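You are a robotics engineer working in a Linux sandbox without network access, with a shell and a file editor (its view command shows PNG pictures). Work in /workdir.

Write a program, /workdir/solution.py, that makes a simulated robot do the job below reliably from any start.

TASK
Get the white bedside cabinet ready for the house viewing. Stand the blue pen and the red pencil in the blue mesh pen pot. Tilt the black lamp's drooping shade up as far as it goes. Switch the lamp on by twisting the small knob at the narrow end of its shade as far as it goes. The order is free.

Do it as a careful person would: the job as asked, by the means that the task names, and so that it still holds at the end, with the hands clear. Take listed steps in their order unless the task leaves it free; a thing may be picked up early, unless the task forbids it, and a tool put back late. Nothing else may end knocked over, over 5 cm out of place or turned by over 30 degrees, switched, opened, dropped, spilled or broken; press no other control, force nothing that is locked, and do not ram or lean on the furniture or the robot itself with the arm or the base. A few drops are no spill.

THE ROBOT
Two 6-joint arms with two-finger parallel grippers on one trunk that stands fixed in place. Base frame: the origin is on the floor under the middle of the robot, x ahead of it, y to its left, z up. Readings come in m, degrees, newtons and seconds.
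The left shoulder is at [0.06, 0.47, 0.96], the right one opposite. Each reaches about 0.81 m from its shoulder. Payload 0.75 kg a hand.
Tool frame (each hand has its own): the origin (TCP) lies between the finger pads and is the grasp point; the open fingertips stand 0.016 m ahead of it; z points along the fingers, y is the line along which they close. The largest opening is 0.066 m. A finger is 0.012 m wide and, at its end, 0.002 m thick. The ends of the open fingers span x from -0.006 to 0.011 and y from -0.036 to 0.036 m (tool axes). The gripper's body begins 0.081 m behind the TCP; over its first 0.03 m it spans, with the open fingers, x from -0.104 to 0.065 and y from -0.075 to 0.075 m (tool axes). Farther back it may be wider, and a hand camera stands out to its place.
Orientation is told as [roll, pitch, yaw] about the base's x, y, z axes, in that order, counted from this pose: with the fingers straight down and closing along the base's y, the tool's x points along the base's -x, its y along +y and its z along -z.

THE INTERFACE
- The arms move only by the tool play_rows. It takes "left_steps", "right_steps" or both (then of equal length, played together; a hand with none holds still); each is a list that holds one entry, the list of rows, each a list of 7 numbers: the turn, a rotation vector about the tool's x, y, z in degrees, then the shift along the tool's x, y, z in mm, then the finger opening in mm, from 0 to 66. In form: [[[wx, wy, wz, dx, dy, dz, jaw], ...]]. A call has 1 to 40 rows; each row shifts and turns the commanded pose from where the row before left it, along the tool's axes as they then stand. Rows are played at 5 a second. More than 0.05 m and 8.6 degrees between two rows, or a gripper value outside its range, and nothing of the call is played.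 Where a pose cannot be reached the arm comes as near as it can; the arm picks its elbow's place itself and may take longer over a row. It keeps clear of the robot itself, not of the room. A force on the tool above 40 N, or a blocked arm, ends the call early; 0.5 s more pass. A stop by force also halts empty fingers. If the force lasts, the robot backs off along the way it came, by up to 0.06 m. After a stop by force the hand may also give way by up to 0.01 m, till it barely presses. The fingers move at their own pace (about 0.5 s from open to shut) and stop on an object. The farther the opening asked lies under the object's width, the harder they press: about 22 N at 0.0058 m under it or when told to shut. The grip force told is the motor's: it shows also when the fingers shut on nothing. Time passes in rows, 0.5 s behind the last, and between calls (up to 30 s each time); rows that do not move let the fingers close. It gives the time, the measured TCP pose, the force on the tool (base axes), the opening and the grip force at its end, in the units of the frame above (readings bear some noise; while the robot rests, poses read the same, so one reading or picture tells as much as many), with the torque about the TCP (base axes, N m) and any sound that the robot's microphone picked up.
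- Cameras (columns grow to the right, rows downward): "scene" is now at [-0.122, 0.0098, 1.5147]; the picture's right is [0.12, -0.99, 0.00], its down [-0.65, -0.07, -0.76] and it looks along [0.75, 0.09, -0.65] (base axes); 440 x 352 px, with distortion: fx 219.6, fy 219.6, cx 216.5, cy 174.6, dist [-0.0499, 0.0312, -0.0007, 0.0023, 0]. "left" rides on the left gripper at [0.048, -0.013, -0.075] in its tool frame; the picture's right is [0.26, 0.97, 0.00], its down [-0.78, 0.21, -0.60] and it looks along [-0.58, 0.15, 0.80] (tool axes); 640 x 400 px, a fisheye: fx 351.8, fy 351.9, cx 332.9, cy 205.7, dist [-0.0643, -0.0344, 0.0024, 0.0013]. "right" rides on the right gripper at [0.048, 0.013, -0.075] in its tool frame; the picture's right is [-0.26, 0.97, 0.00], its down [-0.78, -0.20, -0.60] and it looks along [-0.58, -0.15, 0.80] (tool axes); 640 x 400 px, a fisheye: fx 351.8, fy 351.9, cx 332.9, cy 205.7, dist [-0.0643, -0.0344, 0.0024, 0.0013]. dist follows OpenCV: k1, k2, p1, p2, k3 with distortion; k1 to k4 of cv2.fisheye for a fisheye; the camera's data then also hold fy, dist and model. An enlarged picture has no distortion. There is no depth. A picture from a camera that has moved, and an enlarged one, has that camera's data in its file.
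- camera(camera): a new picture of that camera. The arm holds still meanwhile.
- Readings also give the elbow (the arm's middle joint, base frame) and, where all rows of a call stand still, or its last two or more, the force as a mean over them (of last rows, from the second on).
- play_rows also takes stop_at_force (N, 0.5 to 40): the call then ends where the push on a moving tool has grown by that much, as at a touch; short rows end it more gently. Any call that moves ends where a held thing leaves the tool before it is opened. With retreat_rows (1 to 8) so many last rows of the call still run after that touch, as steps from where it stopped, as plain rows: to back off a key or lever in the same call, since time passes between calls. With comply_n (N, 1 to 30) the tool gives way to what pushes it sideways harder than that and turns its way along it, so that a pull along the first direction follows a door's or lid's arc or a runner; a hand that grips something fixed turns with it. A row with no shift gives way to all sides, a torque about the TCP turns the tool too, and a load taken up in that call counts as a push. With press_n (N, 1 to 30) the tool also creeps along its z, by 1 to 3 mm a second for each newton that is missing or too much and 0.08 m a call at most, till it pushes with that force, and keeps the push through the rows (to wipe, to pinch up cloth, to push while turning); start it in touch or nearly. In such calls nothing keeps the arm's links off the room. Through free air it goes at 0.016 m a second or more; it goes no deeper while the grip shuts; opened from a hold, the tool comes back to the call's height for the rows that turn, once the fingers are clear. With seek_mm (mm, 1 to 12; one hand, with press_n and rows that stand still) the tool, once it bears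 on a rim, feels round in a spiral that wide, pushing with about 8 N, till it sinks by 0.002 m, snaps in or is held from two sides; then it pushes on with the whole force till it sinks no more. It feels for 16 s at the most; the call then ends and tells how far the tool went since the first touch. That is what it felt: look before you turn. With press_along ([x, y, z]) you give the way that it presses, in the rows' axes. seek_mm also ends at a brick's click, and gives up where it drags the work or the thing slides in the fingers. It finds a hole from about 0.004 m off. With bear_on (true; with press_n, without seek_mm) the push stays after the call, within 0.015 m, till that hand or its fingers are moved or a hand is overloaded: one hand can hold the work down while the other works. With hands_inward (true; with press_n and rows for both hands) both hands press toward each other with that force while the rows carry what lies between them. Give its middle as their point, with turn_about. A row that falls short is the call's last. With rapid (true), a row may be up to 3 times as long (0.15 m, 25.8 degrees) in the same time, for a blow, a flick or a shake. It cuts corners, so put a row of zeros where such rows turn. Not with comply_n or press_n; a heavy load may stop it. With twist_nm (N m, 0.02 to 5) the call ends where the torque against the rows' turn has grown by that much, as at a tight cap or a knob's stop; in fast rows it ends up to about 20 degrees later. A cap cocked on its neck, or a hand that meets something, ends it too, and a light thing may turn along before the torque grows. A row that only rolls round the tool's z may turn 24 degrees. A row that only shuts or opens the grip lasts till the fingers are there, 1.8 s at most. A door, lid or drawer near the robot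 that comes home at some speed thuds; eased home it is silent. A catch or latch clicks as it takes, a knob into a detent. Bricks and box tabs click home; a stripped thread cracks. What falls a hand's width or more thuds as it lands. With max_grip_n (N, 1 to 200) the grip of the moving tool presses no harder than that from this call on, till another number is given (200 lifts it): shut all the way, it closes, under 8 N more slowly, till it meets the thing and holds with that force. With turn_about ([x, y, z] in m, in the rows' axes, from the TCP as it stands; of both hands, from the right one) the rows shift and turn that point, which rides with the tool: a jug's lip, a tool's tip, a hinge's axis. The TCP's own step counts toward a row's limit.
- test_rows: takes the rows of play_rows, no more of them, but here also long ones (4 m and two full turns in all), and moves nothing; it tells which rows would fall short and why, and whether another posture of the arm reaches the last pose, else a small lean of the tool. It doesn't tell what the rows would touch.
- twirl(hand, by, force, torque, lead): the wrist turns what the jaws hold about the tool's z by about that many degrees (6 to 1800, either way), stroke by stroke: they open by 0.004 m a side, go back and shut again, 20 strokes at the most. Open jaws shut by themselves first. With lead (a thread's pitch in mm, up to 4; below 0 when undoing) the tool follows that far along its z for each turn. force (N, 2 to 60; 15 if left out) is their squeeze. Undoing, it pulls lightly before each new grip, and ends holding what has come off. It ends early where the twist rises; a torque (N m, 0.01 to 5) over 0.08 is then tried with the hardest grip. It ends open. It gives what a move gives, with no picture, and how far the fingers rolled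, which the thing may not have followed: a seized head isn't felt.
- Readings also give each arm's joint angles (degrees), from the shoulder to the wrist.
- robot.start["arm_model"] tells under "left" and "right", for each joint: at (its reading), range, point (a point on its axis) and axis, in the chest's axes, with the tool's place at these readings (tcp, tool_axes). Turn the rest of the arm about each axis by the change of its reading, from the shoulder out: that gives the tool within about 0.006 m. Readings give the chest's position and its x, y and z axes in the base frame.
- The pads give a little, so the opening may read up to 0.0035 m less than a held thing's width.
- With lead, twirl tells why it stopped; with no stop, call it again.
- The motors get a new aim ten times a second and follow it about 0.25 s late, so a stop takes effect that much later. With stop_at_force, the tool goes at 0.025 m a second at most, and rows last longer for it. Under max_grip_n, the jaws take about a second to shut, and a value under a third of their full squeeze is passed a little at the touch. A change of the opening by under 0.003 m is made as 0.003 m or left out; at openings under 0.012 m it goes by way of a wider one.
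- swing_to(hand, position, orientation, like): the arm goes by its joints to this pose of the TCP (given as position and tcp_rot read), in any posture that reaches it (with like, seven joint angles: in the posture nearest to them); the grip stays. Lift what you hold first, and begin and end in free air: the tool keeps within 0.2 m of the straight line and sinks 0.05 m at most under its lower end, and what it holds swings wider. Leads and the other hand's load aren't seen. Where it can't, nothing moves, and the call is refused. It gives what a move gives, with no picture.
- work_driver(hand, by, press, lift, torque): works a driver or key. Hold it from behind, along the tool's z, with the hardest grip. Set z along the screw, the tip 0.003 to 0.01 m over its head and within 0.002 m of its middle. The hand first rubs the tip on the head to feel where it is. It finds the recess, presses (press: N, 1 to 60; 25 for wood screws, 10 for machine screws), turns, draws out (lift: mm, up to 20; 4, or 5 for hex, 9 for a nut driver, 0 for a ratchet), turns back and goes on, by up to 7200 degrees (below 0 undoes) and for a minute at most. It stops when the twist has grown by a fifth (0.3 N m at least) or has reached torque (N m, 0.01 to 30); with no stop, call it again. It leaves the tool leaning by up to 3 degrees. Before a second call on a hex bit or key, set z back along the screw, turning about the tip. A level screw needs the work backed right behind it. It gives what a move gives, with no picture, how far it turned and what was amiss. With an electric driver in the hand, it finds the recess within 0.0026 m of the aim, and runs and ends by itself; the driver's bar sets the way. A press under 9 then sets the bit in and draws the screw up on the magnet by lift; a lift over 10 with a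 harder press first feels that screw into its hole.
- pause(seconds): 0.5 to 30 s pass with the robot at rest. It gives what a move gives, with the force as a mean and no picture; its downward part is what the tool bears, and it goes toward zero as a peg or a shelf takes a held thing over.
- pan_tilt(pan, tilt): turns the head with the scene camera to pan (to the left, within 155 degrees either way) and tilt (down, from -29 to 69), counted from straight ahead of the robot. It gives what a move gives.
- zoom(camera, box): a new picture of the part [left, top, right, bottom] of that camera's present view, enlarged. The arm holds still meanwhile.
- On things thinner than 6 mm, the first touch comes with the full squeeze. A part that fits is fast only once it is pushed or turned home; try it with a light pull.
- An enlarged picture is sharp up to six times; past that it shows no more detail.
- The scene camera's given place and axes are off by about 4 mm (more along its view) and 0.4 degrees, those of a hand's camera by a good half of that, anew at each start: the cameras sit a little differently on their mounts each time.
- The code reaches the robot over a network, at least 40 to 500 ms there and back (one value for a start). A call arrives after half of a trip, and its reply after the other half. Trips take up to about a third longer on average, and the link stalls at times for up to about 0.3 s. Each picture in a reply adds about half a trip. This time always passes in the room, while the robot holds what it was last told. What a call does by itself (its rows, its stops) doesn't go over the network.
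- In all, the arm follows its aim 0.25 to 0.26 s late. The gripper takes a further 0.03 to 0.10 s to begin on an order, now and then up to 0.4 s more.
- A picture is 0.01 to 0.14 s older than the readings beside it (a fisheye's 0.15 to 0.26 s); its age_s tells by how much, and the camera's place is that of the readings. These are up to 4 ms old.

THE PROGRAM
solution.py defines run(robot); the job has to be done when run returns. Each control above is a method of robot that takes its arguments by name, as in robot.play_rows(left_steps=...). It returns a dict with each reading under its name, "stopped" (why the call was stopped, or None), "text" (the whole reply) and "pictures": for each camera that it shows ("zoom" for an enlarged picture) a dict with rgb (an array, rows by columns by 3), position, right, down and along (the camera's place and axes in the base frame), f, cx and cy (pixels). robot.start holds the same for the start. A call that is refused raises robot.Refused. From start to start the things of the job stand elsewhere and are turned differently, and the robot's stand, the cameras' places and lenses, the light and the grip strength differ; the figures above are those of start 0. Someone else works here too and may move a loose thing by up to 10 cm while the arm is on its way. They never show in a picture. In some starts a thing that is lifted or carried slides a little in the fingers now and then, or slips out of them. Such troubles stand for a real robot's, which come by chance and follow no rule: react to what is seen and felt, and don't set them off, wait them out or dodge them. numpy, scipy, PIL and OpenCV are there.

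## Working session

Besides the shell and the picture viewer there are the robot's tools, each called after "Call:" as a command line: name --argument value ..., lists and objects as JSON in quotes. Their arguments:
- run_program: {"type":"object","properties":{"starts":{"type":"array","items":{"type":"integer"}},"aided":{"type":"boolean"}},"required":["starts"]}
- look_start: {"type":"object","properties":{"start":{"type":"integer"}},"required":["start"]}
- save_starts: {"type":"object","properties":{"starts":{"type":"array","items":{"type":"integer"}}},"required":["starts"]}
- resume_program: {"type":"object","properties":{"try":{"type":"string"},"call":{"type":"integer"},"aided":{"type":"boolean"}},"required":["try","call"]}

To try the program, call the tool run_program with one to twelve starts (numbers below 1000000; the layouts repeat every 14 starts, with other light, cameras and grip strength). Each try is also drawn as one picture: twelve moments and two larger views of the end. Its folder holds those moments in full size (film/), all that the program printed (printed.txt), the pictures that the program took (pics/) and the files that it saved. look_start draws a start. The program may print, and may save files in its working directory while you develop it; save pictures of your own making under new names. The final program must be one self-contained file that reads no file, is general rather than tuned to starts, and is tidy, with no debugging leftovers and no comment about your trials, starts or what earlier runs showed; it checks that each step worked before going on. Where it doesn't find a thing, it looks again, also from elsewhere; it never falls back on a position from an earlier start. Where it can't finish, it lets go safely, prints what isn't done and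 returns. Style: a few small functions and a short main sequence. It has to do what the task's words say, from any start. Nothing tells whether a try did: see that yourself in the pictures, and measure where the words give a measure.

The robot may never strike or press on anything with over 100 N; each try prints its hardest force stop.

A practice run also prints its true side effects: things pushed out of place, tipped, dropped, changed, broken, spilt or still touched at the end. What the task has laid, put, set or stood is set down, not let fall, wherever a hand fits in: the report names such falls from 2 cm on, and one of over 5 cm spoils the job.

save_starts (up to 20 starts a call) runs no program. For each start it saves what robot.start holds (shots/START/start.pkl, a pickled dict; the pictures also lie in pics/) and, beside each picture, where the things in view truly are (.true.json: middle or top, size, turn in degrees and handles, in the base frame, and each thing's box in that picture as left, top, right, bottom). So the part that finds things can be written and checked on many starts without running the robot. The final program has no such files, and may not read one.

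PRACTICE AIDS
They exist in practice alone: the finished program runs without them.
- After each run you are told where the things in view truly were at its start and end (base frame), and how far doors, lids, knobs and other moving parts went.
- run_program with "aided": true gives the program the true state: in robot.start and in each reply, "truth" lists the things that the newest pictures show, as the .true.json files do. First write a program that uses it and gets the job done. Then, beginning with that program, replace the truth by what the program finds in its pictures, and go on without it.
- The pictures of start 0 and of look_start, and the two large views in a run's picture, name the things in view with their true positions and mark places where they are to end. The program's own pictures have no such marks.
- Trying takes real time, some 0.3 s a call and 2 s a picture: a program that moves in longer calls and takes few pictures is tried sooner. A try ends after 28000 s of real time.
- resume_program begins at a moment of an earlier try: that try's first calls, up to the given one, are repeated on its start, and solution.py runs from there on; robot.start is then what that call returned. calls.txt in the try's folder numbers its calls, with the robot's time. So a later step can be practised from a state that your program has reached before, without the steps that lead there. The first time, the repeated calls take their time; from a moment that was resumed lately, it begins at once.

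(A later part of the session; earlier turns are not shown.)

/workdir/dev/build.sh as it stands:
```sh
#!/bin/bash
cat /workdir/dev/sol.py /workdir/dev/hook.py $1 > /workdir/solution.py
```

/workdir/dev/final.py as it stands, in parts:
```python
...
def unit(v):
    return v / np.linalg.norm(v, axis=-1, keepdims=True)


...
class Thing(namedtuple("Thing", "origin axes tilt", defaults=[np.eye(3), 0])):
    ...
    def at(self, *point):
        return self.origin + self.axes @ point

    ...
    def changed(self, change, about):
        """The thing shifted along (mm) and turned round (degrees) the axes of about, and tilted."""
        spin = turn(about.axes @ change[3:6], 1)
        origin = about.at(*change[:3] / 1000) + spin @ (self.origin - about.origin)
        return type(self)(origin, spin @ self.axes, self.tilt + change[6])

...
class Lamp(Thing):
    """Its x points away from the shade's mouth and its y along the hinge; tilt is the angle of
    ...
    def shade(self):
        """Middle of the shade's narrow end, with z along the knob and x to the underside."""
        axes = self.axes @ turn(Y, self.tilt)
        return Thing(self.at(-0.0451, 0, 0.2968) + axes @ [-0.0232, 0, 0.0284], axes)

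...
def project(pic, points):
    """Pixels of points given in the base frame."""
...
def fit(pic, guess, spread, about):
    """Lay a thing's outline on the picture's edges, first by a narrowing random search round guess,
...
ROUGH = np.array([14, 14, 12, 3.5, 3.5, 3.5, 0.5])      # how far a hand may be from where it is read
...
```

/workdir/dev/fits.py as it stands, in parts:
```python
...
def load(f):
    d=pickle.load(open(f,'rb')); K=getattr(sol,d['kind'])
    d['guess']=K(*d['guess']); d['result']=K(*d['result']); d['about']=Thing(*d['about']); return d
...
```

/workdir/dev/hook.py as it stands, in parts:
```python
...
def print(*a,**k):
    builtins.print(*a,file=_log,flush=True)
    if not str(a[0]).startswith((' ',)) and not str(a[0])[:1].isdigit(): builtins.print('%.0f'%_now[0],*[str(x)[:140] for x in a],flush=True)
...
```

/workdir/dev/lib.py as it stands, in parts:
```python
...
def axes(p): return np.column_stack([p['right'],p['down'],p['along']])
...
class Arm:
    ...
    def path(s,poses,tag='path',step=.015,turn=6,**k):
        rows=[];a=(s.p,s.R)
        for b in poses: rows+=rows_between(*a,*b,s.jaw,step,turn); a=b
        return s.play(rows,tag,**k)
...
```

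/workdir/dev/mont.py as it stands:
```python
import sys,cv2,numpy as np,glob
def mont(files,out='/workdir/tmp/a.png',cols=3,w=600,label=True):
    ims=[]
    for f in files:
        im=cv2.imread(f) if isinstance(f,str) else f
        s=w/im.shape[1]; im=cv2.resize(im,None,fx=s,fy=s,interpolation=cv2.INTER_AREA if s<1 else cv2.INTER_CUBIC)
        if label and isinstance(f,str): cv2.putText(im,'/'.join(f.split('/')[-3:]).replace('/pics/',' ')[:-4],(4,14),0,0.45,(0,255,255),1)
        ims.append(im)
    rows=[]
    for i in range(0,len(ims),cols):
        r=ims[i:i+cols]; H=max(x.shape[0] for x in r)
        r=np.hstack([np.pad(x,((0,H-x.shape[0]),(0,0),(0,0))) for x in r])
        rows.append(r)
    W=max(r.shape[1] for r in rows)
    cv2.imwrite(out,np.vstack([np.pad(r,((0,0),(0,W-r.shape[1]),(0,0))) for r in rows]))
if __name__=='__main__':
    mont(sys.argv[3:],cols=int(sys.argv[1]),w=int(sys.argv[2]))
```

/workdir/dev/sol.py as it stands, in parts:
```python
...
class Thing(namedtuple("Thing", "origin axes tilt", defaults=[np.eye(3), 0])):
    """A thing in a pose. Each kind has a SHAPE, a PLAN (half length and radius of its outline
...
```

Call:
run_program --starts '[50012,50013,50014,50015,50016,50017,50018,50019,50020,50021,50022,50023]'

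```text
start 50012: the program ran to its end; ended at 384 s after 274 calls; force stops 0; side effects: none; picture: runs/032_start50012/film.png
truly, at the start (base frame, m): pen middle [0.316, 0.212, 0.725], turned -139.0 degrees; pen pot middle [0.544, 0.207, 0.769], turned -84.0 degrees; pencil middle [0.354, 0.067, 0.724], turned 19.0 degrees; lamp shade middle [0.447, -0.001, 0.986], turned to -28.0 degrees (shut -30.0, open 35.0); lamp switch middle [0.454, -0.053, 1.063], turned to -0.0 degrees (shut 0.0, open 90.0); desk lamp middle [0.46, -0.095, 0.871], turned -82.0 degrees
truly, at the end (base frame, m): pen middle [0.546, 0.201, 0.782], turned 140.0 degrees; pen pot middle [0.543, 0.207, 0.769], turned -84.0 degrees; pencil middle [0.565, 0.205, 0.797], turned 125.0 degrees; lamp shade middle [0.466, 0.001, 1.047], turned to 35.0 degrees (shut -30.0, open 35.0)
truly, parts that move: lamp shade turns from -30 (shut) to 35 (open) degrees: -28 at the start, -28.3 to 35 on the way, 35 at the end; lamp switch turns from 0 (shut) to 90 (open) degrees: -0 at the start, -0 to 90 on the way, 90 at the end; cabinet left door turns from 0 (shut) to 105 (open) degrees: 0 at the start, 0 to 0 on the way, 0 at the end; tide pools book cover turns from 0 (shut) to 180 (open) degrees: -0 at the start, -0 to -0 on the way, -0 at the end; cabinet right door turns from 0 (shut) to 105 (open) degrees: 0 at the start, 0 to 0 on the way, 0 at the end
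All done.

start 50013: the program ran to its end; ended at 581 s after 384 calls; force stops 0; side effects: none; picture: runs/032_start50013/film.png
truly, at the start (base frame, m): pen middle [0.34, 0.121, 0.725], turned 119.0 degrees; pen pot middle [0.408, 0.267, 0.769], turned 179.0 degrees; pencil middle [0.557, 0.085, 0.724], turned 108.0 degrees; lamp shade middle [0.447, -0.001, 0.986], turned to -28.0 degrees (shut -30.0, open 35.0); lamp switch middle [0.454, -0.053, 1.063], turned to -0.0 degrees (shut 0.0, open 90.0); desk lamp middle [0.46, -0.095, 0.871], turned -82.0 degrees
truly, at the end (base frame, m): pen middle [0.408, 0.259, 0.784], turned -52.0 degrees; pen pot middle [0.409, 0.267, 0.769], turned 179.0 degrees; pencil middle [0.424, 0.257, 0.797], turned -60.0 degrees; lamp shade middle [0.468, 0.002, 1.047], turned to 35.0 degrees (shut -30.0, open 35.0)
truly, parts that move: lamp shade turns from -30 (shut) to 35 (open) degrees: -28 at the start, -28.3 to 35 on the way, 35 at the end; lamp switch turns from 0 (shut) to 90 (open) degrees: -0 at the start, -0 to 90 on the way, 90 at the end; cabinet left door turns from 0 (shut) to 105 (open) degrees: 0 at the start, 0 to 0 on the way, 0 at the end; tide pools book cover turns from 0 (shut) to 180 (open) degrees: -0 at the start, -0 to -0 on the way, -0 at the end; cabinet right door turns from 0 (shut) to 105 (open) degrees: 0 at the start, 0 to 0 on the way, 0 at the end
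standing the pen in the pot: the left hand does not see the pen where it was
standing the pen in the pot: stopped in row 8 (left hand): the held thing left the tool; the commanded pose is now the measured one
All done.

start 50014: the program ran to its end; ended at 419 s after 282 calls; force stops 0; side effects: none; picture: runs/032_start50014/film.png
truly, at the start (base frame, m): pen middle [0.332, 0.113, 0.725], turned -26.0 degrees; pen pot middle [0.374, 0.268, 0.769], turned 60.0 degrees; pencil middle [0.506, 0.122, 0.724], turned -3.0 degrees; lamp shade middle [0.447, -0.001, 0.986], turned to -28.0 degrees (shut -30.0, open 35.0); lamp switch middle [0.454, -0.053, 1.063], turned to -0.0 degrees (shut 0.0, open 90.0); desk lamp middle [0.46, -0.095, 0.871], turned -82.0 degrees
truly, at the end (base frame, m): pen middle [0.374, 0.262, 0.782], turned 115.0 degrees; pen pot middle [0.374, 0.268, 0.769], turned 60.0 degrees; pencil middle [0.388, 0.258, 0.796], turned 110.0 degrees; lamp shade middle [0.461, 0.003, 1.047], turned to 34.7 degrees (shut -30.0, open 35.0)
truly, parts that move: lamp shade turns from -30 (shut) to 35 (open) degrees: -28 at the start, -28.3 to 35 on the way, 34.7 at the end; lamp switch turns from 0 (shut) to 90 (open) degrees: -0 at the start, -0 to 90 on the way, 90 at the end; tide pools book cover turns from 0 (shut) to 180 (open) degrees: -0 at the start, -0 to -0 on the way, -0 at the end; cabinet left door turns from 0 (shut) to 105 (open) degrees: 0 at the start, 0 to 0 on the way, 0 at the end; cabinet right door turns from 0 (shut) to 105 (open) degrees: 0 at the start, 0 to 0 on the way, 0 at the end
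All done.

start 50015: the program ran to its end; ended at 567 s after 394 calls; force stops 0; side effects: none; picture: runs/032_start50015/film.png
truly, at the start (base frame, m): pen middle [0.36, 0.333, 0.725], turned 63.0 degrees; pen pot middle [0.489, 0.134, 0.769], turned 17.0 degrees; pencil middle [0.363, 0.165, 0.724], turned -100.0 degrees; lamp shade middle [0.447, 0.049, 0.986], turned to -28.0 degrees (shut -30.0, open 35.0); lamp switch middle [0.454, -0.003, 1.063], turned to -0.0 degrees (shut 0.0, open 90.0); chest-side window middle [0.666, -0.695, 1.165], slid to -0.0 (shut 0.0, open 0.5)
truly, at the end (base frame, m): pen middle [0.491, 0.129, 0.783], turned -60.0 degrees; pen pot middle [0.488, 0.135, 0.769], turned 18.0 degrees; pencil middle [0.507, 0.125, 0.797], turned 110.0 degrees; lamp shade middle [0.486, 0.047, 1.047], turned to 34.9 degrees (shut -30.0, open 35.0)
truly, parts that move: lamp shade turns from -30 (shut) to 35 (open) degrees: -28 at the start, -28.3 to 35 on the way, 34.9 at the end; lamp switch turns from 0 (shut) to 90 (open) degrees: -0 at the start, -0 to 90 on the way, 90 at the end; chest-side window slides from 0 (shut) to 500 (open) mm: -0 at the start, -0 to -0 on the way, -0 at the end; cabinet left door turns from 0 (shut) to 105 (open) degrees: 0 at the start, 0 to 0 on the way, 0 at the end; tide pools book cover turns from 0 (shut) to 180 (open) degrees: -0 at the start, -0 to -0 on the way, -0 at the end; cabinet right door turns from 0 (shut) to 105 (open) degrees: 0 at the start, 0 to 0 on the way, 0 at the end
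standing the pen in the pot: the left hand does not see the pen where it was
All done.

start 50016: the program ran to its end; ended at 406 s after 307 calls; force stops 0; side effects: none; picture: runs/032_start50016/film.png
truly, at the start (base frame, m): pen middle [0.403, 0.232, 0.725], turned -26.0 degrees; pen pot middle [0.536, 0.256, 0.769], turned -15.0 degrees; pencil middle [0.582, 0.065, 0.724], turned 157.0 degrees; lamp shade middle [0.497, -0.001, 0.986], turned to -28.0 degrees (shut -30.0, open 35.0); lamp switch middle [0.504, -0.053, 1.063], turned to -0.0 degrees (shut 0.0, open 90.0)
truly, at the end (base frame, m): pen middle [0.539, 0.25, 0.782], turned 98.0 degrees; pen pot middle [0.536, 0.256, 0.769], turned -15.0 degrees; pencil middle [0.55, 0.242, 0.797], turned -82.0 degrees; lamp shade middle [0.519, 0.003, 1.047], turned to 34.5 degrees (shut -30.0, open 35.0)
truly, parts that move: lamp shade turns from -30 (shut) to 35 (open) degrees: -28 at the start, -28.3 to 35 on the way, 34.5 at the end; lamp switch turns from 0 (shut) to 90 (open) degrees: -0 at the start, -0 to 90 on the way, 90 at the end; cabinet left door turns from 0 (shut) to 105 (open) degrees: 0 at the start, 0 to 0 on the way, 0 at the end; tide pools book cover turns from 0 (shut) to 180 (open) degrees: -0 at the start, -0 to -0 on the way, -0 at the end; cabinet right door turns from 0 (shut) to 105 (open) degrees: 0 at the start, 0 to 0 on the way, 0 at the end
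All done.

start 50017: the program ran to its end; ended at 440 s after 295 calls; force stops 0; side effects: none; picture: runs/032_start50017/film.png
truly, at the start (base frame, m): pen middle [0.479, 0.152, 0.725], turned -19.0 degrees; pen pot middle [0.349, 0.292, 0.769], turned 41.0 degrees; pencil middle [0.334, 0.059, 0.724], turned 75.0 degrees; lamp shade middle [0.447, -0.001, 0.986], turned to -28.0 degrees (shut -30.0, open 35.0); lamp switch middle [0.454, -0.053, 1.063], turned to -0.0 degrees (shut 0.0, open 90.0); desk lamp middle [0.46, -0.095, 0.871], turned -82.0 degrees
truly, at the end (base frame, m): pen middle [0.35, 0.289, 0.782], turned 125.0 degrees; pen pot middle [0.346, 0.293, 0.769], turned 42.0 degrees; pencil middle [0.367, 0.285, 0.799], turned -65.0 degrees; lamp shade middle [0.462, 0.003, 1.046], turned to 34.3 degrees (shut -30.0, open 35.0)
truly, parts that move: lamp shade turns from -30 (shut) to 35 (open) degrees: -28 at the start, -28.3 to 35 on the way, 34.3 at the end; lamp switch turns from 0 (shut) to 90 (open) degrees: -0 at the start, -0 to 90 on the way, 90 at the end; cabinet left door turns from 0 (shut) to 105 (open) degrees: 0 at the start, 0 to 0 on the way, 0 at the end; tide pools book cover turns from 0 (shut) to 180 (open) degrees: -0 at the start, -0 to -0 on the way, -0 at the end; cabinet right door turns from 0 (shut) to 105 (open) degrees: 0 at the start, 0 to 0 on the way, 0 at the end
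All done.

start 50018: the program ran to its end; ended at 417 s after 315 calls; force stops 0; side effects: none; picture: runs/032_start50018/film.png
truly, at the start (base frame, m): pen middle [0.388, 0.162, 0.725], turned 79.0 degrees; pen pot middle [0.495, 0.147, 0.769], turned 153.0 degrees; pencil middle [0.303, 0.04, 0.724], turned 103.0 degrees; lamp shade middle [0.447, -0.001, 0.986], turned to -28.0 degrees (shut -30.0, open 35.0); lamp switch middle [0.454, -0.053, 1.063], turned to -0.0 degrees (shut 0.0, open 90.0)
truly, at the end (base frame, m): pen middle [0.484, 0.128, 0.792], turned 76.0 degrees; pen pot middle [0.495, 0.146, 0.769], turned 153.0 degrees; pencil middle [0.494, 0.13, 0.796], turned -96.0 degrees; lamp shade middle [0.473, 0.002, 1.047], turned to 34.7 degrees (shut -30.0, open 35.0)
truly, parts that move: lamp shade turns from -30 (shut) to 35 (open) degrees: -28 at the start, -28.3 to 35 on the way, 34.7 at the end; lamp switch turns from 0 (shut) to 90 (open) degrees: -0 at the start, -0 to 90 on the way, 90 at the end; tide pools book cover turns from 0 (shut) to 180 (open) degrees: -0 at the start, -0 to -0 on the way, -0 at the end; cabinet left door turns from 0 (shut) to 105 (open) degrees: 0 at the start, 0 to 0 on the way, 0 at the end; cabinet right door turns from 0 (shut) to 105 (open) degrees: 0 at the start, 0 to 0 on the way, 0 at the end
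All done.

start 50019: the program ran to its end; ended at 388 s after 272 calls; force stops 0; side effects: none; picture: runs/032_start50019/film.png
truly, at the start (base frame, m): pen middle [0.309, 0.067, 0.725], turned 94.0 degrees; pen pot middle [0.396, 0.275, 0.769], turned 31.0 degrees; pencil middle [0.467, 0.096, 0.724], turned -66.0 degrees; lamp shade middle [0.447, -0.001, 0.986], turned to -28.0 degrees (shut -30.0, open 35.0); lamp switch middle [0.454, -0.053, 1.063], turned to -0.0 degrees (shut 0.0, open 90.0); desk lamp middle [0.46, -0.095, 0.871], turned -82.0 degrees
truly, at the end (base frame, m): pen middle [0.39, 0.268, 0.784], turned -70.0 degrees; pen pot middle [0.395, 0.275, 0.769], turned 31.0 degrees; pencil middle [0.406, 0.262, 0.795], turned 101.0 degrees; lamp shade middle [0.468, 0.003, 1.047], turned to 35.0 degrees (shut -30.0, open 35.0)
truly, parts that move: lamp shade turns from -30 (shut) to 35 (open) degrees: -28 at the start, -28.3 to 35 on the way, 35 at the end; lamp switch turns from 0 (shut) to 90 (open) degrees: -0 at the start, -0 to 90 on the way, 90 at the end; tide pools book cover turns from 0 (shut) to 180 (open) degrees: -0 at the start, -0 to -0 on the way, -0 at the end; cabinet left door turns from 0 (shut) to 105 (open) degrees: 0 at the start, 0 to 0 on the way, 0 at the end; cabinet right door turns from 0 (shut) to 105 (open) degrees: 0 at the start, 0 to 0 on the way, 0 at the end
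All done.

start 50020: the program ran to its end; ended at 408 s after 295 calls; force stops 0; side effects: none; picture: runs/032_start50020/film.png
truly, at the start (base frame, m): pen middle [0.389, 0.158, 0.725], turned 89.0 degrees; pen pot middle [0.562, 0.271, 0.769], turned -159.0 degrees; pencil middle [0.335, 0.039, 0.724], turned 161.0 degrees; lamp shade middle [0.447, -0.001, 0.986], turned to -28.0 degrees (shut -30.0, open 35.0); lamp switch middle [0.454, -0.053, 1.063], turned to -0.0 degrees (shut 0.0, open 90.0); desk lamp middle [0.46, -0.095, 0.871], turned -82.0 degrees
truly, at the end (base frame, m): pen middle [0.558, 0.262, 0.784], turned -27.0 degrees; pen pot middle [0.557, 0.272, 0.769], turned -161.0 degrees; pencil middle [0.572, 0.266, 0.796], turned -27.0 degrees; lamp shade middle [0.468, 0.003, 1.047], turned to 34.8 degrees (shut -30.0, open 35.0)
truly, parts that move: lamp shade turns from -30 (shut) to 35 (open) degrees: -28 at the start, -28.3 to 35 on the way, 34.8 at the end; lamp switch turns from 0 (shut) to 90 (open) degrees: -0 at the start, -0 to 90 on the way, 90 at the end; cabinet left door turns from 0 (shut) to 105 (open) degrees: 0 at the start, 0 to 0 on the way, 0 at the end; tide pools book cover turns from 0 (shut) to 180 (open) degrees: -0 at the start, -0 to -0 on the way, -0 at the end; cabinet right door turns from 0 (shut) to 105 (open) degrees: 0 at the start, 0 to 0 on the way, 0 at the end
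All done.

start 50021: the program ran to its end; ended at 395 s after 291 calls; force stops 0; side effects: none; picture: runs/032_start50021/film.png
truly, at the start (base frame, m): pen middle [0.421, 0.257, 0.725], turned -130.0 degrees; pen pot middle [0.547, 0.213, 0.769], turned 128.0 degrees; pencil middle [0.333, 0.079, 0.724], turned 23.0 degrees; lamp shade middle [0.447, -0.001, 0.986], turned to -28.0 degrees (shut -30.0, open 35.0)
truly, at the end (base frame, m): pen middle [0.556, 0.221, 0.783], turned -49.0 degrees; pen pot middle [0.556, 0.231, 0.769], turned 127.0 degrees; pencil middle [0.576, 0.221, 0.799], turned -71.0 degrees; lamp shade middle [0.465, 0.003, 1.047], turned to 34.9 degrees (shut -30.0, open 35.0)
truly, parts that move: lamp shade turns from -30 (shut) to 35 (open) degrees: -28 at the start, -28.3 to 35 on the way, 34.9 at the end; lamp switch turns from 0 (shut) to 90 (open) degrees: -0 at the start, -0 to 90 on the way, 90 at the end; cabinet left door turns from 0 (shut) to 105 (open) degrees: 0 at the start, 0 to 0 on the way, 0 at the end; tide pools book cover turns from 0 (shut) to 180 (open) degrees: -0 at the start, -0 to -0 on the way, -0 at the end; cabinet right door turns from 0 (shut) to 105 (open) degrees: 0 at the start, 0 to 0 on the way, 0 at the end
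All done.

start 50022: the program ran to its end; ended at 434 s after 282 calls; force stops 0; side effects: none; picture: runs/032_start50022/film.png
truly, at the start (base frame, m): pen middle [0.35, 0.306, 0.725], turned -23.0 degrees; pen pot middle [0.538, 0.269, 0.769], turned 44.0 degrees; pencil middle [0.438, 0.101, 0.724], turned -16.0 degrees; lamp shade middle [0.447, -0.001, 0.986], turned to -28.0 degrees (shut -30.0, open 35.0); lamp switch middle [0.454, -0.053, 1.063], turned to -0.0 degrees (shut 0.0, open 90.0); desk lamp middle [0.46, -0.095, 0.871], turned -82.0 degrees
truly, at the end (base frame, m): pen middle [0.533, 0.262, 0.783], turned 118.0 degrees; pen pot middle [0.536, 0.27, 0.769], turned 44.0 degrees; pencil middle [0.546, 0.258, 0.795], turned 119.0 degrees; lamp shade middle [0.461, 0.002, 1.047], turned to 34.6 degrees (shut -30.0, open 35.0)
truly, parts that move: lamp shade turns from -30 (shut) to 35 (open) degrees: -28 at the start, -28.3 to 35 on the way, 34.6 at the end; lamp switch turns from 0 (shut) to 90 (open) degrees: -0 at the start, -0 to 90 on the way, 90 at the end; cabinet left door turns from 0 (shut) to 105 (open) degrees: 0 at the start, 0 to 0 on the way, 0 at the end; tide pools book cover turns from 0 (shut) to 180 (open) degrees: -0 at the start, -0 to -0 on the way, -0 at the end; cabinet right door turns from 0 (shut) to 105 (open) degrees: 0 at the start, 0 to 0 on the way, 0 at the end
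All done.

start 50023: the program ran to its end; ended at 494 s after 319 calls; force stops 0; side effects: none; picture: runs/032_start50023/film.png
truly, at the start (base frame, m): pen middle [0.48, 0.162, 0.725], turned 139.0 degrees; pen pot middle [0.432, 0.329, 0.769], turned -108.0 degrees; pencil middle [0.344, 0.049, 0.724], turned -92.0 degrees; lamp shade middle [0.447, 0.049, 0.986], turned to -28.0 degrees (shut -30.0, open 35.0); lamp switch middle [0.454, -0.003, 1.063], turned to -0.0 degrees (shut 0.0, open 90.0); desk lamp middle [0.46, -0.045, 0.871], turned -82.0 degrees
truly, at the end (base frame, m): pen middle [0.424, 0.323, 0.783], turned -92.0 degrees; pen pot middle [0.432, 0.329, 0.769], turned -108.0 degrees; pencil middle [0.433, 0.314, 0.795], turned 86.0 degrees; lamp shade middle [0.464, 0.053, 1.047], turned to 34.7 degrees (shut -30.0, open 35.0)
truly, parts that move: lamp shade turns from -30 (shut) to 35 (open) degrees: -28 at the start, -28.3 to 35 on the way, 34.7 at the end; lamp switch turns from 0 (shut) to 90 (open) degrees: -0 at the start, -0 to 90 on the way, 90 at the end; tide pools book cover turns from 0 (shut) to 180 (open) degrees: -0 at the start, -0 to -0 on the way, -0 at the end; cabinet left door turns from 0 (shut) to 105 (open) degrees: 0 at the start, 0 to 0 on the way, 0 at the end; cabinet right door turns from 0 (shut) to 105 (open) degrees: 0 at the start, 0 to 0 on the way, 0 at the end
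All done.
```

```bash
cd /workdir/runs/031_start50000; ls pics | grep -E "(left|right).png" | tr '\n' ' '; echo; grep -v zoom calls.txt | awk '$2>330' | awk '{printf "%s:%s:%s  ", $1,$2,$4}'; echo; F=$(ls pics/*right.png | tail -13); python3 ../../dev/mont.py 4 400 $F
```

```text
000_left.png 000_right.png 017_right.png 021_right.png 032_left.png 075_right.png 085_right.png 110_right.png 119_right.png 122_left.png 126_left.png 132_left.png 147_right.png 153_right.png 193_right.png 200_right.png 204_left.png 208_left.png 214_left.png 227_right.png 232_right.png 267_right.png 283_right.png 299_right.png 302_right.png 306_right.png 317_right.png 335_right.png 351_left.png 385_left.png 
184:332.4:play_rows  185:334.0:play_rows  186:339.2:play_rows  187:340.4:play_rows  188:341.9:play_rows  191:343.5:camera  193:347.7:play_rows  196:349.4:camera  198:352.8:play_rows  199:354.8:play_rows  200:356.9:play_rows  202:361.5:play_rows  203:362.6:swing_to  204:364.6:play_rows  205:367.3:play_rows  206:372.5:play_rows  207:373.7:play_rows  208:375.0:play_rows  209:380.4:play_rows  210:381.6:play_rows  211:382.9:play_rows  225:394.5:play_rows  226:401.4:play_rows  227:402.6:play_rows  228:402.9:camera  229:405.3:play_rows  230:406.4:play_rows  231:407.4:swing_to  232:408.4:play_rows  233:410.8:play_rows  234:417.2:play_rows  235:418.4:play_rows  240:423.2:play_rows  241:429.9:play_rows  242:431.1:play_rows  243:431.4:camera  244:433.8:play_rows  245:434.9:play_rows  246:435.9:swing_to  247:436.9:play_rows  248:439.3:play_rows  249:445.7:play_rows  250:446.9:play_rows  255:451.6:play_rows  256:458.4:play_rows  257:459.6:play_rows  258:459.9:camera  259:463.4:play_rows  260:465.0:play_rows  261:465.3:camera  262:468.5:play_rows  263:469.7:play_rows  264:470.1:camera  265:472.9:play_rows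  266:474.1:play_rows  267:475.3:play_rows  268:476.6:play_rows  269:477.8:play_rows  270:479.0:play_rows  271:480.2:play_rows  272:481.5:play_rows  273:482.7:play_rows  274:483.9:play_rows  275:484.2:camera  276:490.4:play_rows  277:493.0:play_rows  278:494.4:play_rows  279:497.2:play_rows  280:498.5:play_rows  281:499.7:play_rows  282:500.9:play_rows  283:502.1:play_rows  284:503.4:play_rows  285:504.6:play_rows  286:505.8:play_rows  287:507.1:play_rows  288:508.3:play_rows  289:509.5:play_rows  290:510.8:play_rows  291:512.0:play_rows  292:512.3:camera  293:518.4:play_rows  294:521.5:play_rows  295:523.0:play_rows  296:525.4:play_rows  297:527.1:play_rows  298:534.7:play_rows  299:535.9:play_rows  304:540.7:play_rows  305:545.6:play_rows  306:546.9:play_rows  307:547.2:camera  308:552.1:play_rows  309:553.4:play_rows  336:576.4:play_rows  337:581.4:play_rows  338:582.6:play_rows  339:582.9:camera  340:587.9:play_rows  341:589.2:play_rows  
```

View /workdir/tmp/a.png

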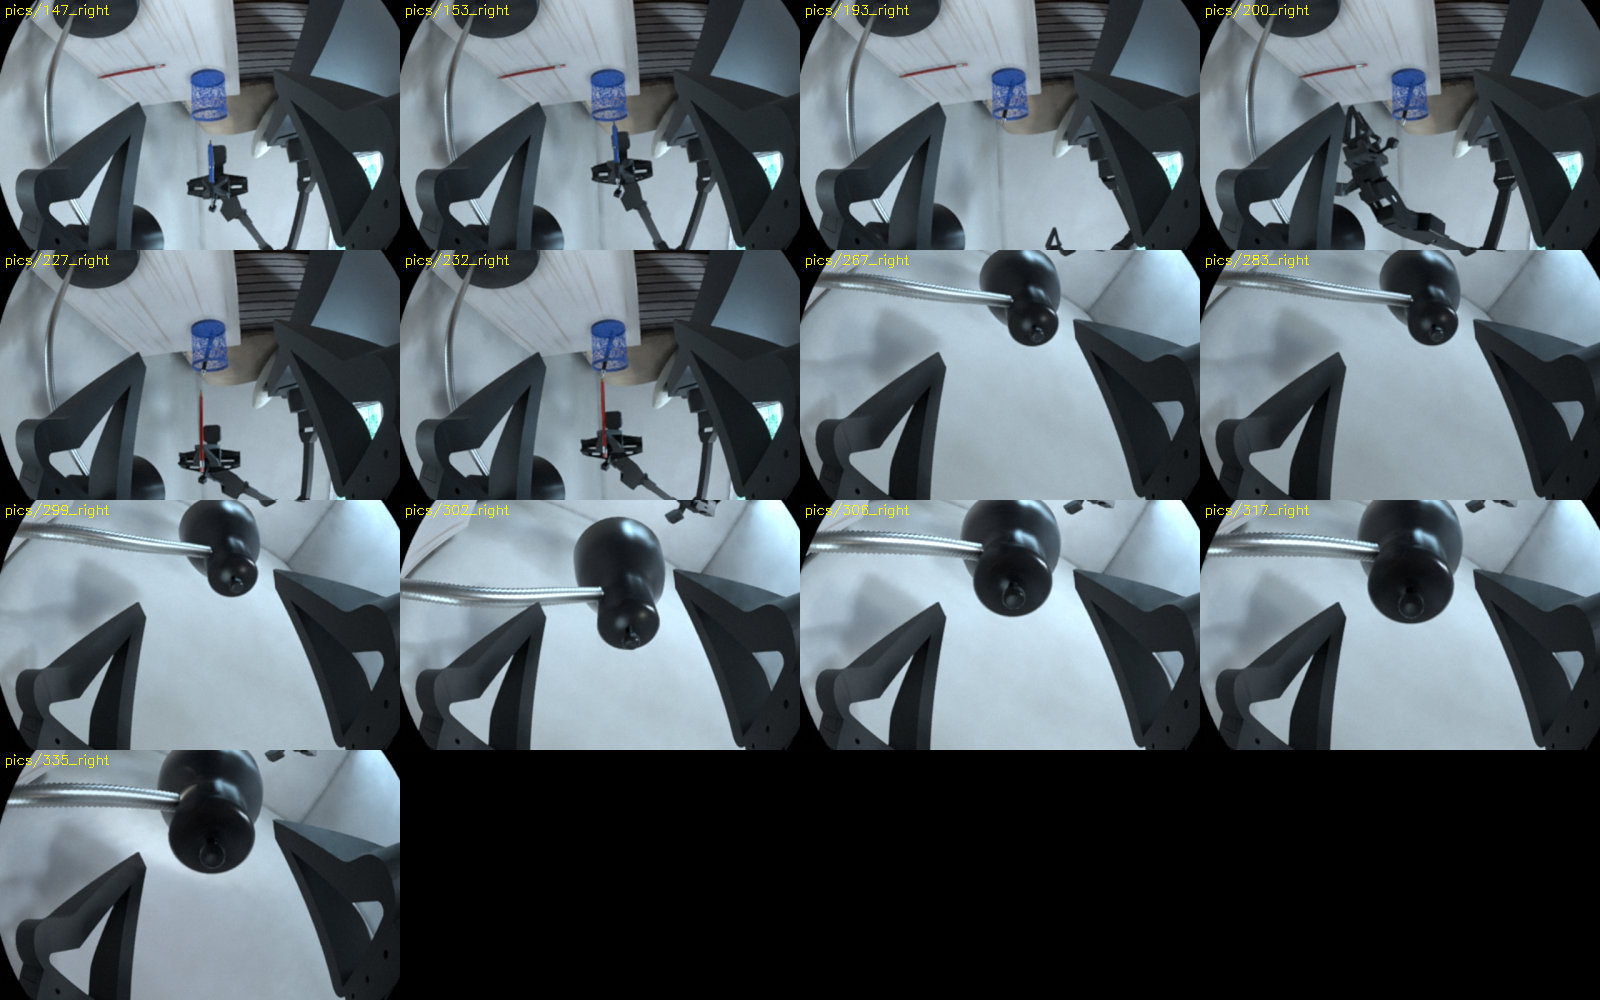

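```bash
cd /workdir/dev; cp final.py final_48ok.py; cp final.py sol.py; ./build.sh none.py; cat > t50.py <<'E'
import sys,glob,re,pickle,numpy as np
sys.path.insert(0,'/workdir/dev')
import sol
from sol import *
np.set_printoptions(precision=1,suppress=True,linewidth=200)
for run in sys.argv[1:]:
  for d in sorted(glob.glob(f'/workdir/runs/{run}*')):
    out=[]
    for f in sorted(glob.glob(d+'/fit*.pkl'),key=lambda f:int(re.findall(r'fit(\d+)',f)[0])):
        p=pickle.load(open(f,'rb'))
        if p['kind']=='Lamp' and p['pic'].get('model')=='fisheye' and np.allclose(p['spread'],ROUGH):
            g,r=Lamp(*p['guess']),Lamp(*p['result'])
            what='K' if g.tilt>90 else ('S' if p['pic']['camera']=='right' else 'U')
            pt=(lambda l:l.at(0.03,0,0.145)) if what=='S' else (lambda l:l.shade().origin)
            a,b=project(p['pic'],pt(g)),project(p['pic'],pt(r))
            out.append('%s%s %.2f d(%d,%d) %dmm'%(what,re.findall(r'fit(\d+)',f)[0],p['share'],*(b-a),1000*np.linalg.norm(pt(g)-pt(r))))
    print(d.split('/')[-1][4:],' | '.join(out))
E
python3 t50.py 023 024 028
```

```text
start104 S03 0.81 d(30,-9) 18mm | U05 0.93 d(-11,12) 15mm | K75 0.75 d(2,-73) 43mm
start106 S03 0.88 d(45,5) 21mm | U05 0.94 d(5,12) 10mm | K74 0.85 d(28,-35) 25mm
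start108 S03 0.77 d(-15,45) 25mm | U05 0.93 d(36,3) 26mm | K86 0.84 d(22,40) 28mm
start111 S03 0.66 d(-11,41) 21mm | U05 0.91 d(10,15) 15mm | K75 0.80 d(10,25) 18mm
start112 S03 0.79 d(24,15) 14mm | U05 1.00 d(-15,-6) 14mm | K84 0.79 d(19,-19) 16mm
start113 S03 0.70 d(2,5) 6mm | U05 0.97 d(79,31) 76mm | K74 0.82 d(-8,-14) 10mm
start114 S03 0.91 d(48,-33) 35mm | U05 0.95 d(11,12) 17mm | K75 0.84 d(15,-101) 60mm
start115 S03 0.81 d(11,27) 14mm | U05 0.90 d(10,7) 9mm | K75 0.80 d(24,7) 14mm
start116 S03 0.68 d(23,42) 23mm | U05 0.95 d(24,7) 25mm | K63 0.86 d(37,-4) 23mm
start117 S03 0.88 d(37,-32) 24mm | U05 0.94 d(14,7) 12mm | K63 0.86 d(0,-73) 40mm
start118 S03 0.88 d(46,-14) 24mm | U05 0.96 d(-16,12) 17mm | K63 0.79 d(11,-78) 46mm
start119 S03 0.72 d(33,24) 20mm | U05 0.95 d(-40,3) 34mm | K72 0.79 d(42,-16) 27mm
start120 S03 0.84 d(30,11) 20mm | U05 0.93 d(7,16) 14mm | K62 0.84 d(31,-30) 27mm
start121 S03 0.79 d(-2,26) 13mm | U05 0.92 d(-52,0) 40mm | K62 0.85 d(28,10) 17mm
start122 S03 0.72 d(-19,44) 23mm | U05 0.98 d(33,-4) 25mm | K75 0.85 d(11,48) 28mm
start123 S03 0.80 d(38,36) 27mm | U05 0.97 d(13,20) 18mm | K63 0.80 d(30,-4) 21mm
start124 S03 0.74 d(12,26) 17mm | U05 0.95 d(8,18) 17mm | K72 0.83 d(23,-6) 17mm
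start125 S03 0.75 d(-14,28) 16mm | U05 0.95 d(1,12) 10mm | K63 0.83 d(14,27) 18mm
start126 S03 0.87 d(52,18) 26mm | U05 0.91 d(-27,10) 22mm | K65 0.79 d(52,-32) 34mm
start127 S03 0.84 d(17,2) 10mm | U05 0.95 d(85,39) 81mm | K68 0.81 d(5,-27) 18mm
start141 S03 0.74 d(3,9) 5mm | U05 0.97 d(74,33) 73mm | K64 0.77 d(8,-14) 9mm
start142 S03 0.92 d(60,-34) 37mm | U05 0.95 d(10,11) 17mm | K65 0.85 d(15,-98) 58mm
start143 S03 0.73 d(-13,28) 15mm | U05 0.97 d(13,-1) 13mm | K64 0.84 d(11,21) 15mm
start144 S03 0.83 d(24,31) 19mm | U05 0.98 d(21,6) 22mm | K65 0.89 d(38,0) 21mm
start145 S03 0.89 d(44,-46) 32mm | U05 0.96 d(20,5) 15mm | K65 0.88 d(-11,-77) 43mm
start146 S03 0.90 d(56,-11) 31mm | U05 0.94 d(-13,29) 24mm | K76 0.85 d(16,-85) 52mm
start147 S03 0.72 d(25,2) 11mm | U05 1.00 d(-36,-3) 28mm | K65 0.80 d(20,-23) 17mm
start148 S03 0.84 d(36,6) 19mm | U05 0.92 d(5,16) 12mm | K69 0.82 d(26,-36) 27mm
start149 S03 0.85 d(10,17) 10mm | U05 0.92 d(-42,6) 32mm | K64 0.81 d(16,-5) 11mm
start150 S03 0.66 d(-2,35) 21mm | U05 0.94 d(48,3) 35mm | K66 0.86 d(2,30) 19mm
start151 S03 0.79 d(21,28) 17mm | U05 0.96 d(6,7) 6mm | K77 0.81 d(22,7) 13mm
start152 S03 0.79 d(7,40) 21mm | U05 0.91 d(4,20) 21mm | K65 0.81 d(29,3) 21mm
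```

Call:
run_program --starts '[50000,50021]' --aided true

```text
start 50000: the program ran to its end; ended at 557 s after 326 calls; force stops 0; side effects: none; picture: runs/033_start50000/film.png
truly, at the start (base frame, m): pen middle [0.332, 0.113, 0.725], turned -26.0 degrees; pen pot middle [0.374, 0.268, 0.769], turned 60.0 degrees; pencil middle [0.506, 0.122, 0.724], turned -3.0 degrees; lamp shade middle [0.447, -0.001, 0.986], turned to -28.0 degrees (shut -30.0, open 35.0); lamp switch middle [0.454, -0.053, 1.063], turned to -0.0 degrees (shut 0.0, open 90.0); desk lamp middle [0.46, -0.095, 0.871], turned -82.0 degrees
truly, at the end (base frame, m): pen middle [0.376, 0.264, 0.783], turned 115.0 degrees; pen pot middle [0.374, 0.268, 0.769], turned 60.0 degrees; pencil middle [0.387, 0.257, 0.795], turned 116.0 degrees; lamp shade middle [0.466, 0.003, 1.047], turned to 34.8 degrees (shut -30.0, open 35.0)
truly, parts that move: lamp shade turns from -30 (shut) to 35 (open) degrees: -28 at the start, -28.3 to 35 on the way, 34.8 at the end; lamp switch turns from 0 (shut) to 90 (open) degrees: -0 at the start, -0 to 90 on the way, 90 at the end; tide pools book cover turns from 0 (shut) to 180 (open) degrees: -0 at the start, -0 to -0 on the way, -0 at the end; cabinet left door turns from 0 (shut) to 105 (open) degrees: 0 at the start, 0 to 0 on the way, 0 at the end; cabinet right door turns from 0 (shut) to 105 (open) degrees: 0 at the start, 0 to 0 on the way, 0 at the end
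360 switching the lamp on: the right hand does not see the lamp where it was
557 All done.

start 50021: the program ran to its end; ended at 428 s after 308 calls; force stops 0; side effects: none; picture: runs/033_start50021/film.png
truly, at the start (base frame, m): pen middle [0.421, 0.257, 0.725], turned -130.0 degrees; pen pot middle [0.547, 0.213, 0.769], turned 128.0 degrees; pencil middle [0.333, 0.079, 0.724], turned 23.0 degrees; lamp shade middle [0.447, -0.001, 0.986], turned to -28.0 degrees (shut -30.0, open 35.0)
truly, at the end (base frame, m): pen middle [0.546, 0.206, 0.784], turned -47.0 degrees; pen pot middle [0.546, 0.214, 0.769], turned 128.0 degrees; pencil middle [0.563, 0.206, 0.797], turned -59.0 degrees; lamp shade middle [0.464, 0.003, 1.047], turned to 34.6 degrees (shut -30.0, open 35.0)
truly, parts that move: lamp shade turns from -30 (shut) to 35 (open) degrees: -28 at the start, -28.3 to 35 on the way, 34.6 at the end; lamp switch turns from 0 (shut) to 90 (open) degrees: -0 at the start, -0 to 90 on the way, 90 at the end; cabinet left door turns from 0 (shut) to 105 (open) degrees: 0 at the start, 0 to 0 on the way, 0 at the end; tide pools book cover turns from 0 (shut) to 180 (open) degrees: -0 at the start, -0 to -0 on the way, -0 at the end; cabinet right door turns from 0 (shut) to 105 (open) degrees: 0 at the start, 0 to 0 on the way, 0 at the end
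428 All done.
```

```bash
cd /workdir/dev; python3 t50.py 033; grep -n "FAILED" -B3 ../runs/033_start50000/log.txt | cut -c1-200; cat > t51.py <<'E'
import sys,glob,re,pickle,numpy as np,time
sys.path.insert(0,'/workdir/dev')
import sol
from sol import *
np.set_printoptions(precision=1,suppress=True,linewidth=200)
def collect(runs):
    D={}
    for run in runs:
      for d in sorted(glob.glob(f'/workdir/runs/{run}*')):
        first=True
        for f in sorted(glob.glob(d+'/fit*.pkl'),key=lambda f:int(re.findall(r'fit(\d+)',f)[0])):
            p=pickle.load(open(f,'rb')); sp=np.array(p['spread'],float); fish=p['pic'].get('model')=='fisheye'; k=None
            if p['kind']=='Lamp' and fish and np.allclose(sp,ROUGH):
                k='K' if p['guess'][2]>90 else ('S' if p['pic']['camera']=='right' else 'U')
            elif p['kind'] in('Pen','Pencil') and fish and sp[0]==16: k='P'
            elif p['kind']=='Pot' and np.allclose(sp,ROUGH): k='V'
            elif p['kind'] in('Pen','Pencil') and sp[5]==12: k='H'
            if k and p['share']>0.55: D.setdefault(k,[]).append(f)
    return D
def load(f):
    p=pickle.load(open(f,'rb')); K=getattr(sol,p['kind']); return p,K(*p['guess']),K(*p['result']),Thing(*p['about'])
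def key(k,t):
    return {'K':lambda:t.shade().origin,'U':lambda:t.shade().at(0,0,-.12),'S':lambda:t.at(.03,0,.145)}.get(k,lambda:t.origin)()
if __name__=='__main__':
    D=collect(['024','028','033']); pickle.dump(D,open('/workdir/tmp/D.pkl','wb'))
    for k,fs in D.items():
        e=[]
        for f in fs:
            p,g,r,a=load(f); e.append((1000*np.linalg.norm(key(k,g)-key(k,r)),np.linalg.norm(Rotation.from_matrix(r.axes@g.axes.T).as_rotvec(degrees=True))))
        e=np.array(e); print(k,len(fs),'mm 50/90/100',np.percentile(e[:,0],[50,90,100]),'deg',np.percentile(e[:,1],[50,90,100]))
E
python3 t51.py
```

```text
start50000 S03 0.84 d(69,-42) 40mm | U05 1.00 d(-23,13) 21mm | K65 0.38 d(0,-85) 49mm | K68 0.57 d(2,-83) 47mm
start50021 S03 0.64 d(-19,38) 21mm | U05 0.95 d(11,8) 12mm | K65 0.82 d(3,28) 18mm
256-358.9 r travel:523<switch_on:672 [ 0.4349 -0.1529  0.9718] lag [-0.7  2.2  1.8] [ 0.3 -0.2 -0.5] F [3.2, -0.1, 4.9] o 0.0659 q [17, 33, 109, 107, 86, -97]  
257-360.1 r move:500<travel:524 [ 0.4354 -0.1527  0.9713] lag [-1.2  2.   2.3] [ 0.2 -0.3 -0.3] F [4.7, -0.2, 5.1] o 0.0659 q [17, 33, 109, 107, 86, -97]  
258-  FIT 65 Lamp share 0.38 at [ 0.4466 -0.064   0.7032] moved mm [-30.4  25.2 -15.3] rot [-0.6 -1.2 -0.8] tilt 35.4 cap moved [-36.8  28.7 -15.3]
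259:  FAILED: the right hand does not see the lamp where it was
S 26 mm 50/90/100 [20.7 31.7 40.9] deg [ 3.6  6.4 11.1]
U 26 mm 50/90/100 [18.7 34.6 60.9] deg [ 3.9  9.6 13. ]
P 57 mm 50/90/100 [10.6 21.9 30.3] deg [ 4.2  7.5 14. ]
V 105 mm 50/90/100 [18.6 31.1 43.2] deg [2.8 5.5 9.9]
H 98 mm 50/90/100 [ 3.5 16.5 36.6] deg [ 1.1  9.7 29.4]
K 26 mm 50/90/100 [21.8 46.8 58.2] deg [3.6 6.1 9.2]
```

```bash
cd /workdir/dev; cat > t52.py <<'E'
from t51 import *
from multiprocessing import Pool
D=pickle.load(open('/workdir/tmp/D.pkl','rb'))
def job(a):
    k,f,mm,deg,seed=a; rng=np.random.default_rng(seed); sol.RANDOM=np.random.default_rng(seed)
    p,g,r,ab=load(f); sp=np.array(p['spread'],float)
    t=unit(rng.normal(size=3)*(sp[:3]>0))*mm; w=unit(rng.normal(size=3)*sp[3:6])*deg
    g=r.changed(np.r_[t,w,0],ab); out=[]
    for sc in (1,2,3):
        t0=time.time(); s,sh=fit(p['pic'],g,sp*sc,ab)
        out.append((sh,1000*np.linalg.norm(key(k,s)-key(k,r)),time.time()-t0))
    return 1000*np.linalg.norm(key(k,g)-key(k,r)),p['share'],out
if __name__=='__main__':
  with Pool(2) as P:
    for k in 'KSUPV':
      for mm,deg in ((40,8),(60,12)):
        fs=D[k][::max(1,len(D[k])//24)][:24]
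        R=P.map(job,[(k,f,mm,deg,i) for i,f in enumerate(fs)])
        o=np.array([r[2] for r in R]); tol=12 if k in 'KSP' else 25
        txt=[]
        for i in range(3):
            ok=(o[:,i,0]>.45)&(o[:,i,1]<tol); bad=(o[:,i,0]>.45)&(o[:,i,1]>=tol)
            txt.append('x%d ok %d false %d'%(i+1,ok.sum(),bad.sum()))
        b=o[np.arange(len(o)),o[:,:,0].argmax(1)]
        print(k,mm,deg,'off %.0f'%np.mean([r[0] for r in R]),'n',len(o),' | '.join(txt),'| best ok',((b[:,0]>.45)&(b[:,1]<tol)).sum(),'false',b[(b[:,0]>.45)&(b[:,1]>=tol),:2].round(2).tolist(),'t %.1f'%o[:,:,2].mean(),flush=True)
E
OMP_NUM_THREADS=1 OPENBLAS_NUM_THREADS=1 timeout 570 python3 t52.py 2>&1 | cut -c1-260
```

```text
K 40 8 off 41 n 24 x1 ok 24 false 0 | x2 ok 24 false 0 | x3 ok 24 false 0 | best ok 24 false [] t 1.4
K 60 12 off 61 n 24 x1 ok 23 false 0 | x2 ok 24 false 0 | x3 ok 24 false 0 | best ok 24 false [] t 1.4
S 40 8 off 42 n 24 x1 ok 22 false 2 | x2 ok 22 false 2 | x3 ok 20 false 2 | best ok 23 false [[0.81, 13.16]] t 1.4
S 60 12 off 63 n 24 x1 ok 19 false 2 | x2 ok 21 false 2 | x3 ok 20 false 1 | best ok 21 false [[0.65, 13.55], [0.82, 15.05]] t 1.3
U 40 8 off 39 n 24 x1 ok 24 false 0 | x2 ok 24 false 0 | x3 ok 24 false 0 | best ok 24 false [] t 1.7
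U 60 12 off 59 n 24 x1 ok 24 false 0 | x2 ok 24 false 0 | x3 ok 24 false 0 | best ok 24 false [] t 1.7
P 40 8 off 43 n 24 x1 ok 24 false 0 | x2 ok 24 false 0 | x3 ok 21 false 3 | best ok 24 false [] t 0.4
P 60 12 off 65 n 24 x1 ok 19 false 1 | x2 ok 24 false 0 | x3 ok 23 false 1 | best ok 24 false [] t 0.4
V 40 8 off 64 n 24 x1 ok 24 false 0 | x2 ok 24 false 0 | x3 ok 24 false 0 | best ok 24 false [] t 0.5
V 60 12 off 95 n 24 x1 ok 23 false 0 | x2 ok 24 false 0 | x3 ok 24 false 0 | best ok 24 false [] t 0.5
```

```bash
cd /workdir/dev; cat > t53.py <<'E'
from t51 import *
for n in (65,68,69,70):
    p,g,r,ab=load(f'/workdir/runs/033_start50000/fit{n}.pkl')
    print(n,'was',round(p['share'],2),(r.shade().origin*1000))
    if n<69:
      for sc in (1,2,3):
        print('  x',sc,[(round(sh,2),(s.shade().origin*1000).round().astype(int).tolist()) for s,sh in (fit(p['pic'],g,np.array(p['spread'])*sc,ab) for _ in range(4))])
E
python3 t53.py | sed 's/np.float64//g'; cd ../runs/033_start50000; python3 ../../dev/mont.py 2 640 fit65.png fit68.png fit69.png fit03.png
```

```text
65 was 0.38 [ 445.   -45.2 1018.9]
  x 1 [((0.38), [445, -43, 1020]), ((0.36), [445, -48, 1018]), ((0.37), [445, -48, 1018]), ((0.4), [444, -49, 1017])]
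  x 2 [((0.65), [443, -53, 1016]), ((0.67), [443, -53, 1016]), ((0.63), [443, -53, 1016]), ((0.66), [443, -53, 1016])]
  x 3 [((0.86), [442, -55, 1015]), ((0.74), [442, -55, 1015]), ((0.83), [443, -54, 1015]), ((0.7), [443, -54, 1015])]
68 was 0.57 [ 443.5  -52.3 1016.9]
  x 1 [((0.58), [443, -53, 1017]), ((0.55), [443, -53, 1017]), ((0.57), [443, -53, 1017]), ((0.56), [443, -53, 1017])]
  x 2 [((0.71), [443, -55, 1016]), ((0.71), [443, -55, 1016]), ((0.69), [443, -54, 1016]), ((0.7), [443, -55, 1016])]
  x 3 [((0.81), [443, -55, 1016]), ((0.82), [442, -55, 1016]), ((0.8), [443, -55, 1016]), ((0.78), [443, -55, 1016])]
69 was 0.88 [ 445.4  -58.4 1018.2]
70 was 0.88 [ 447.5  -62.1 1018.2]
```

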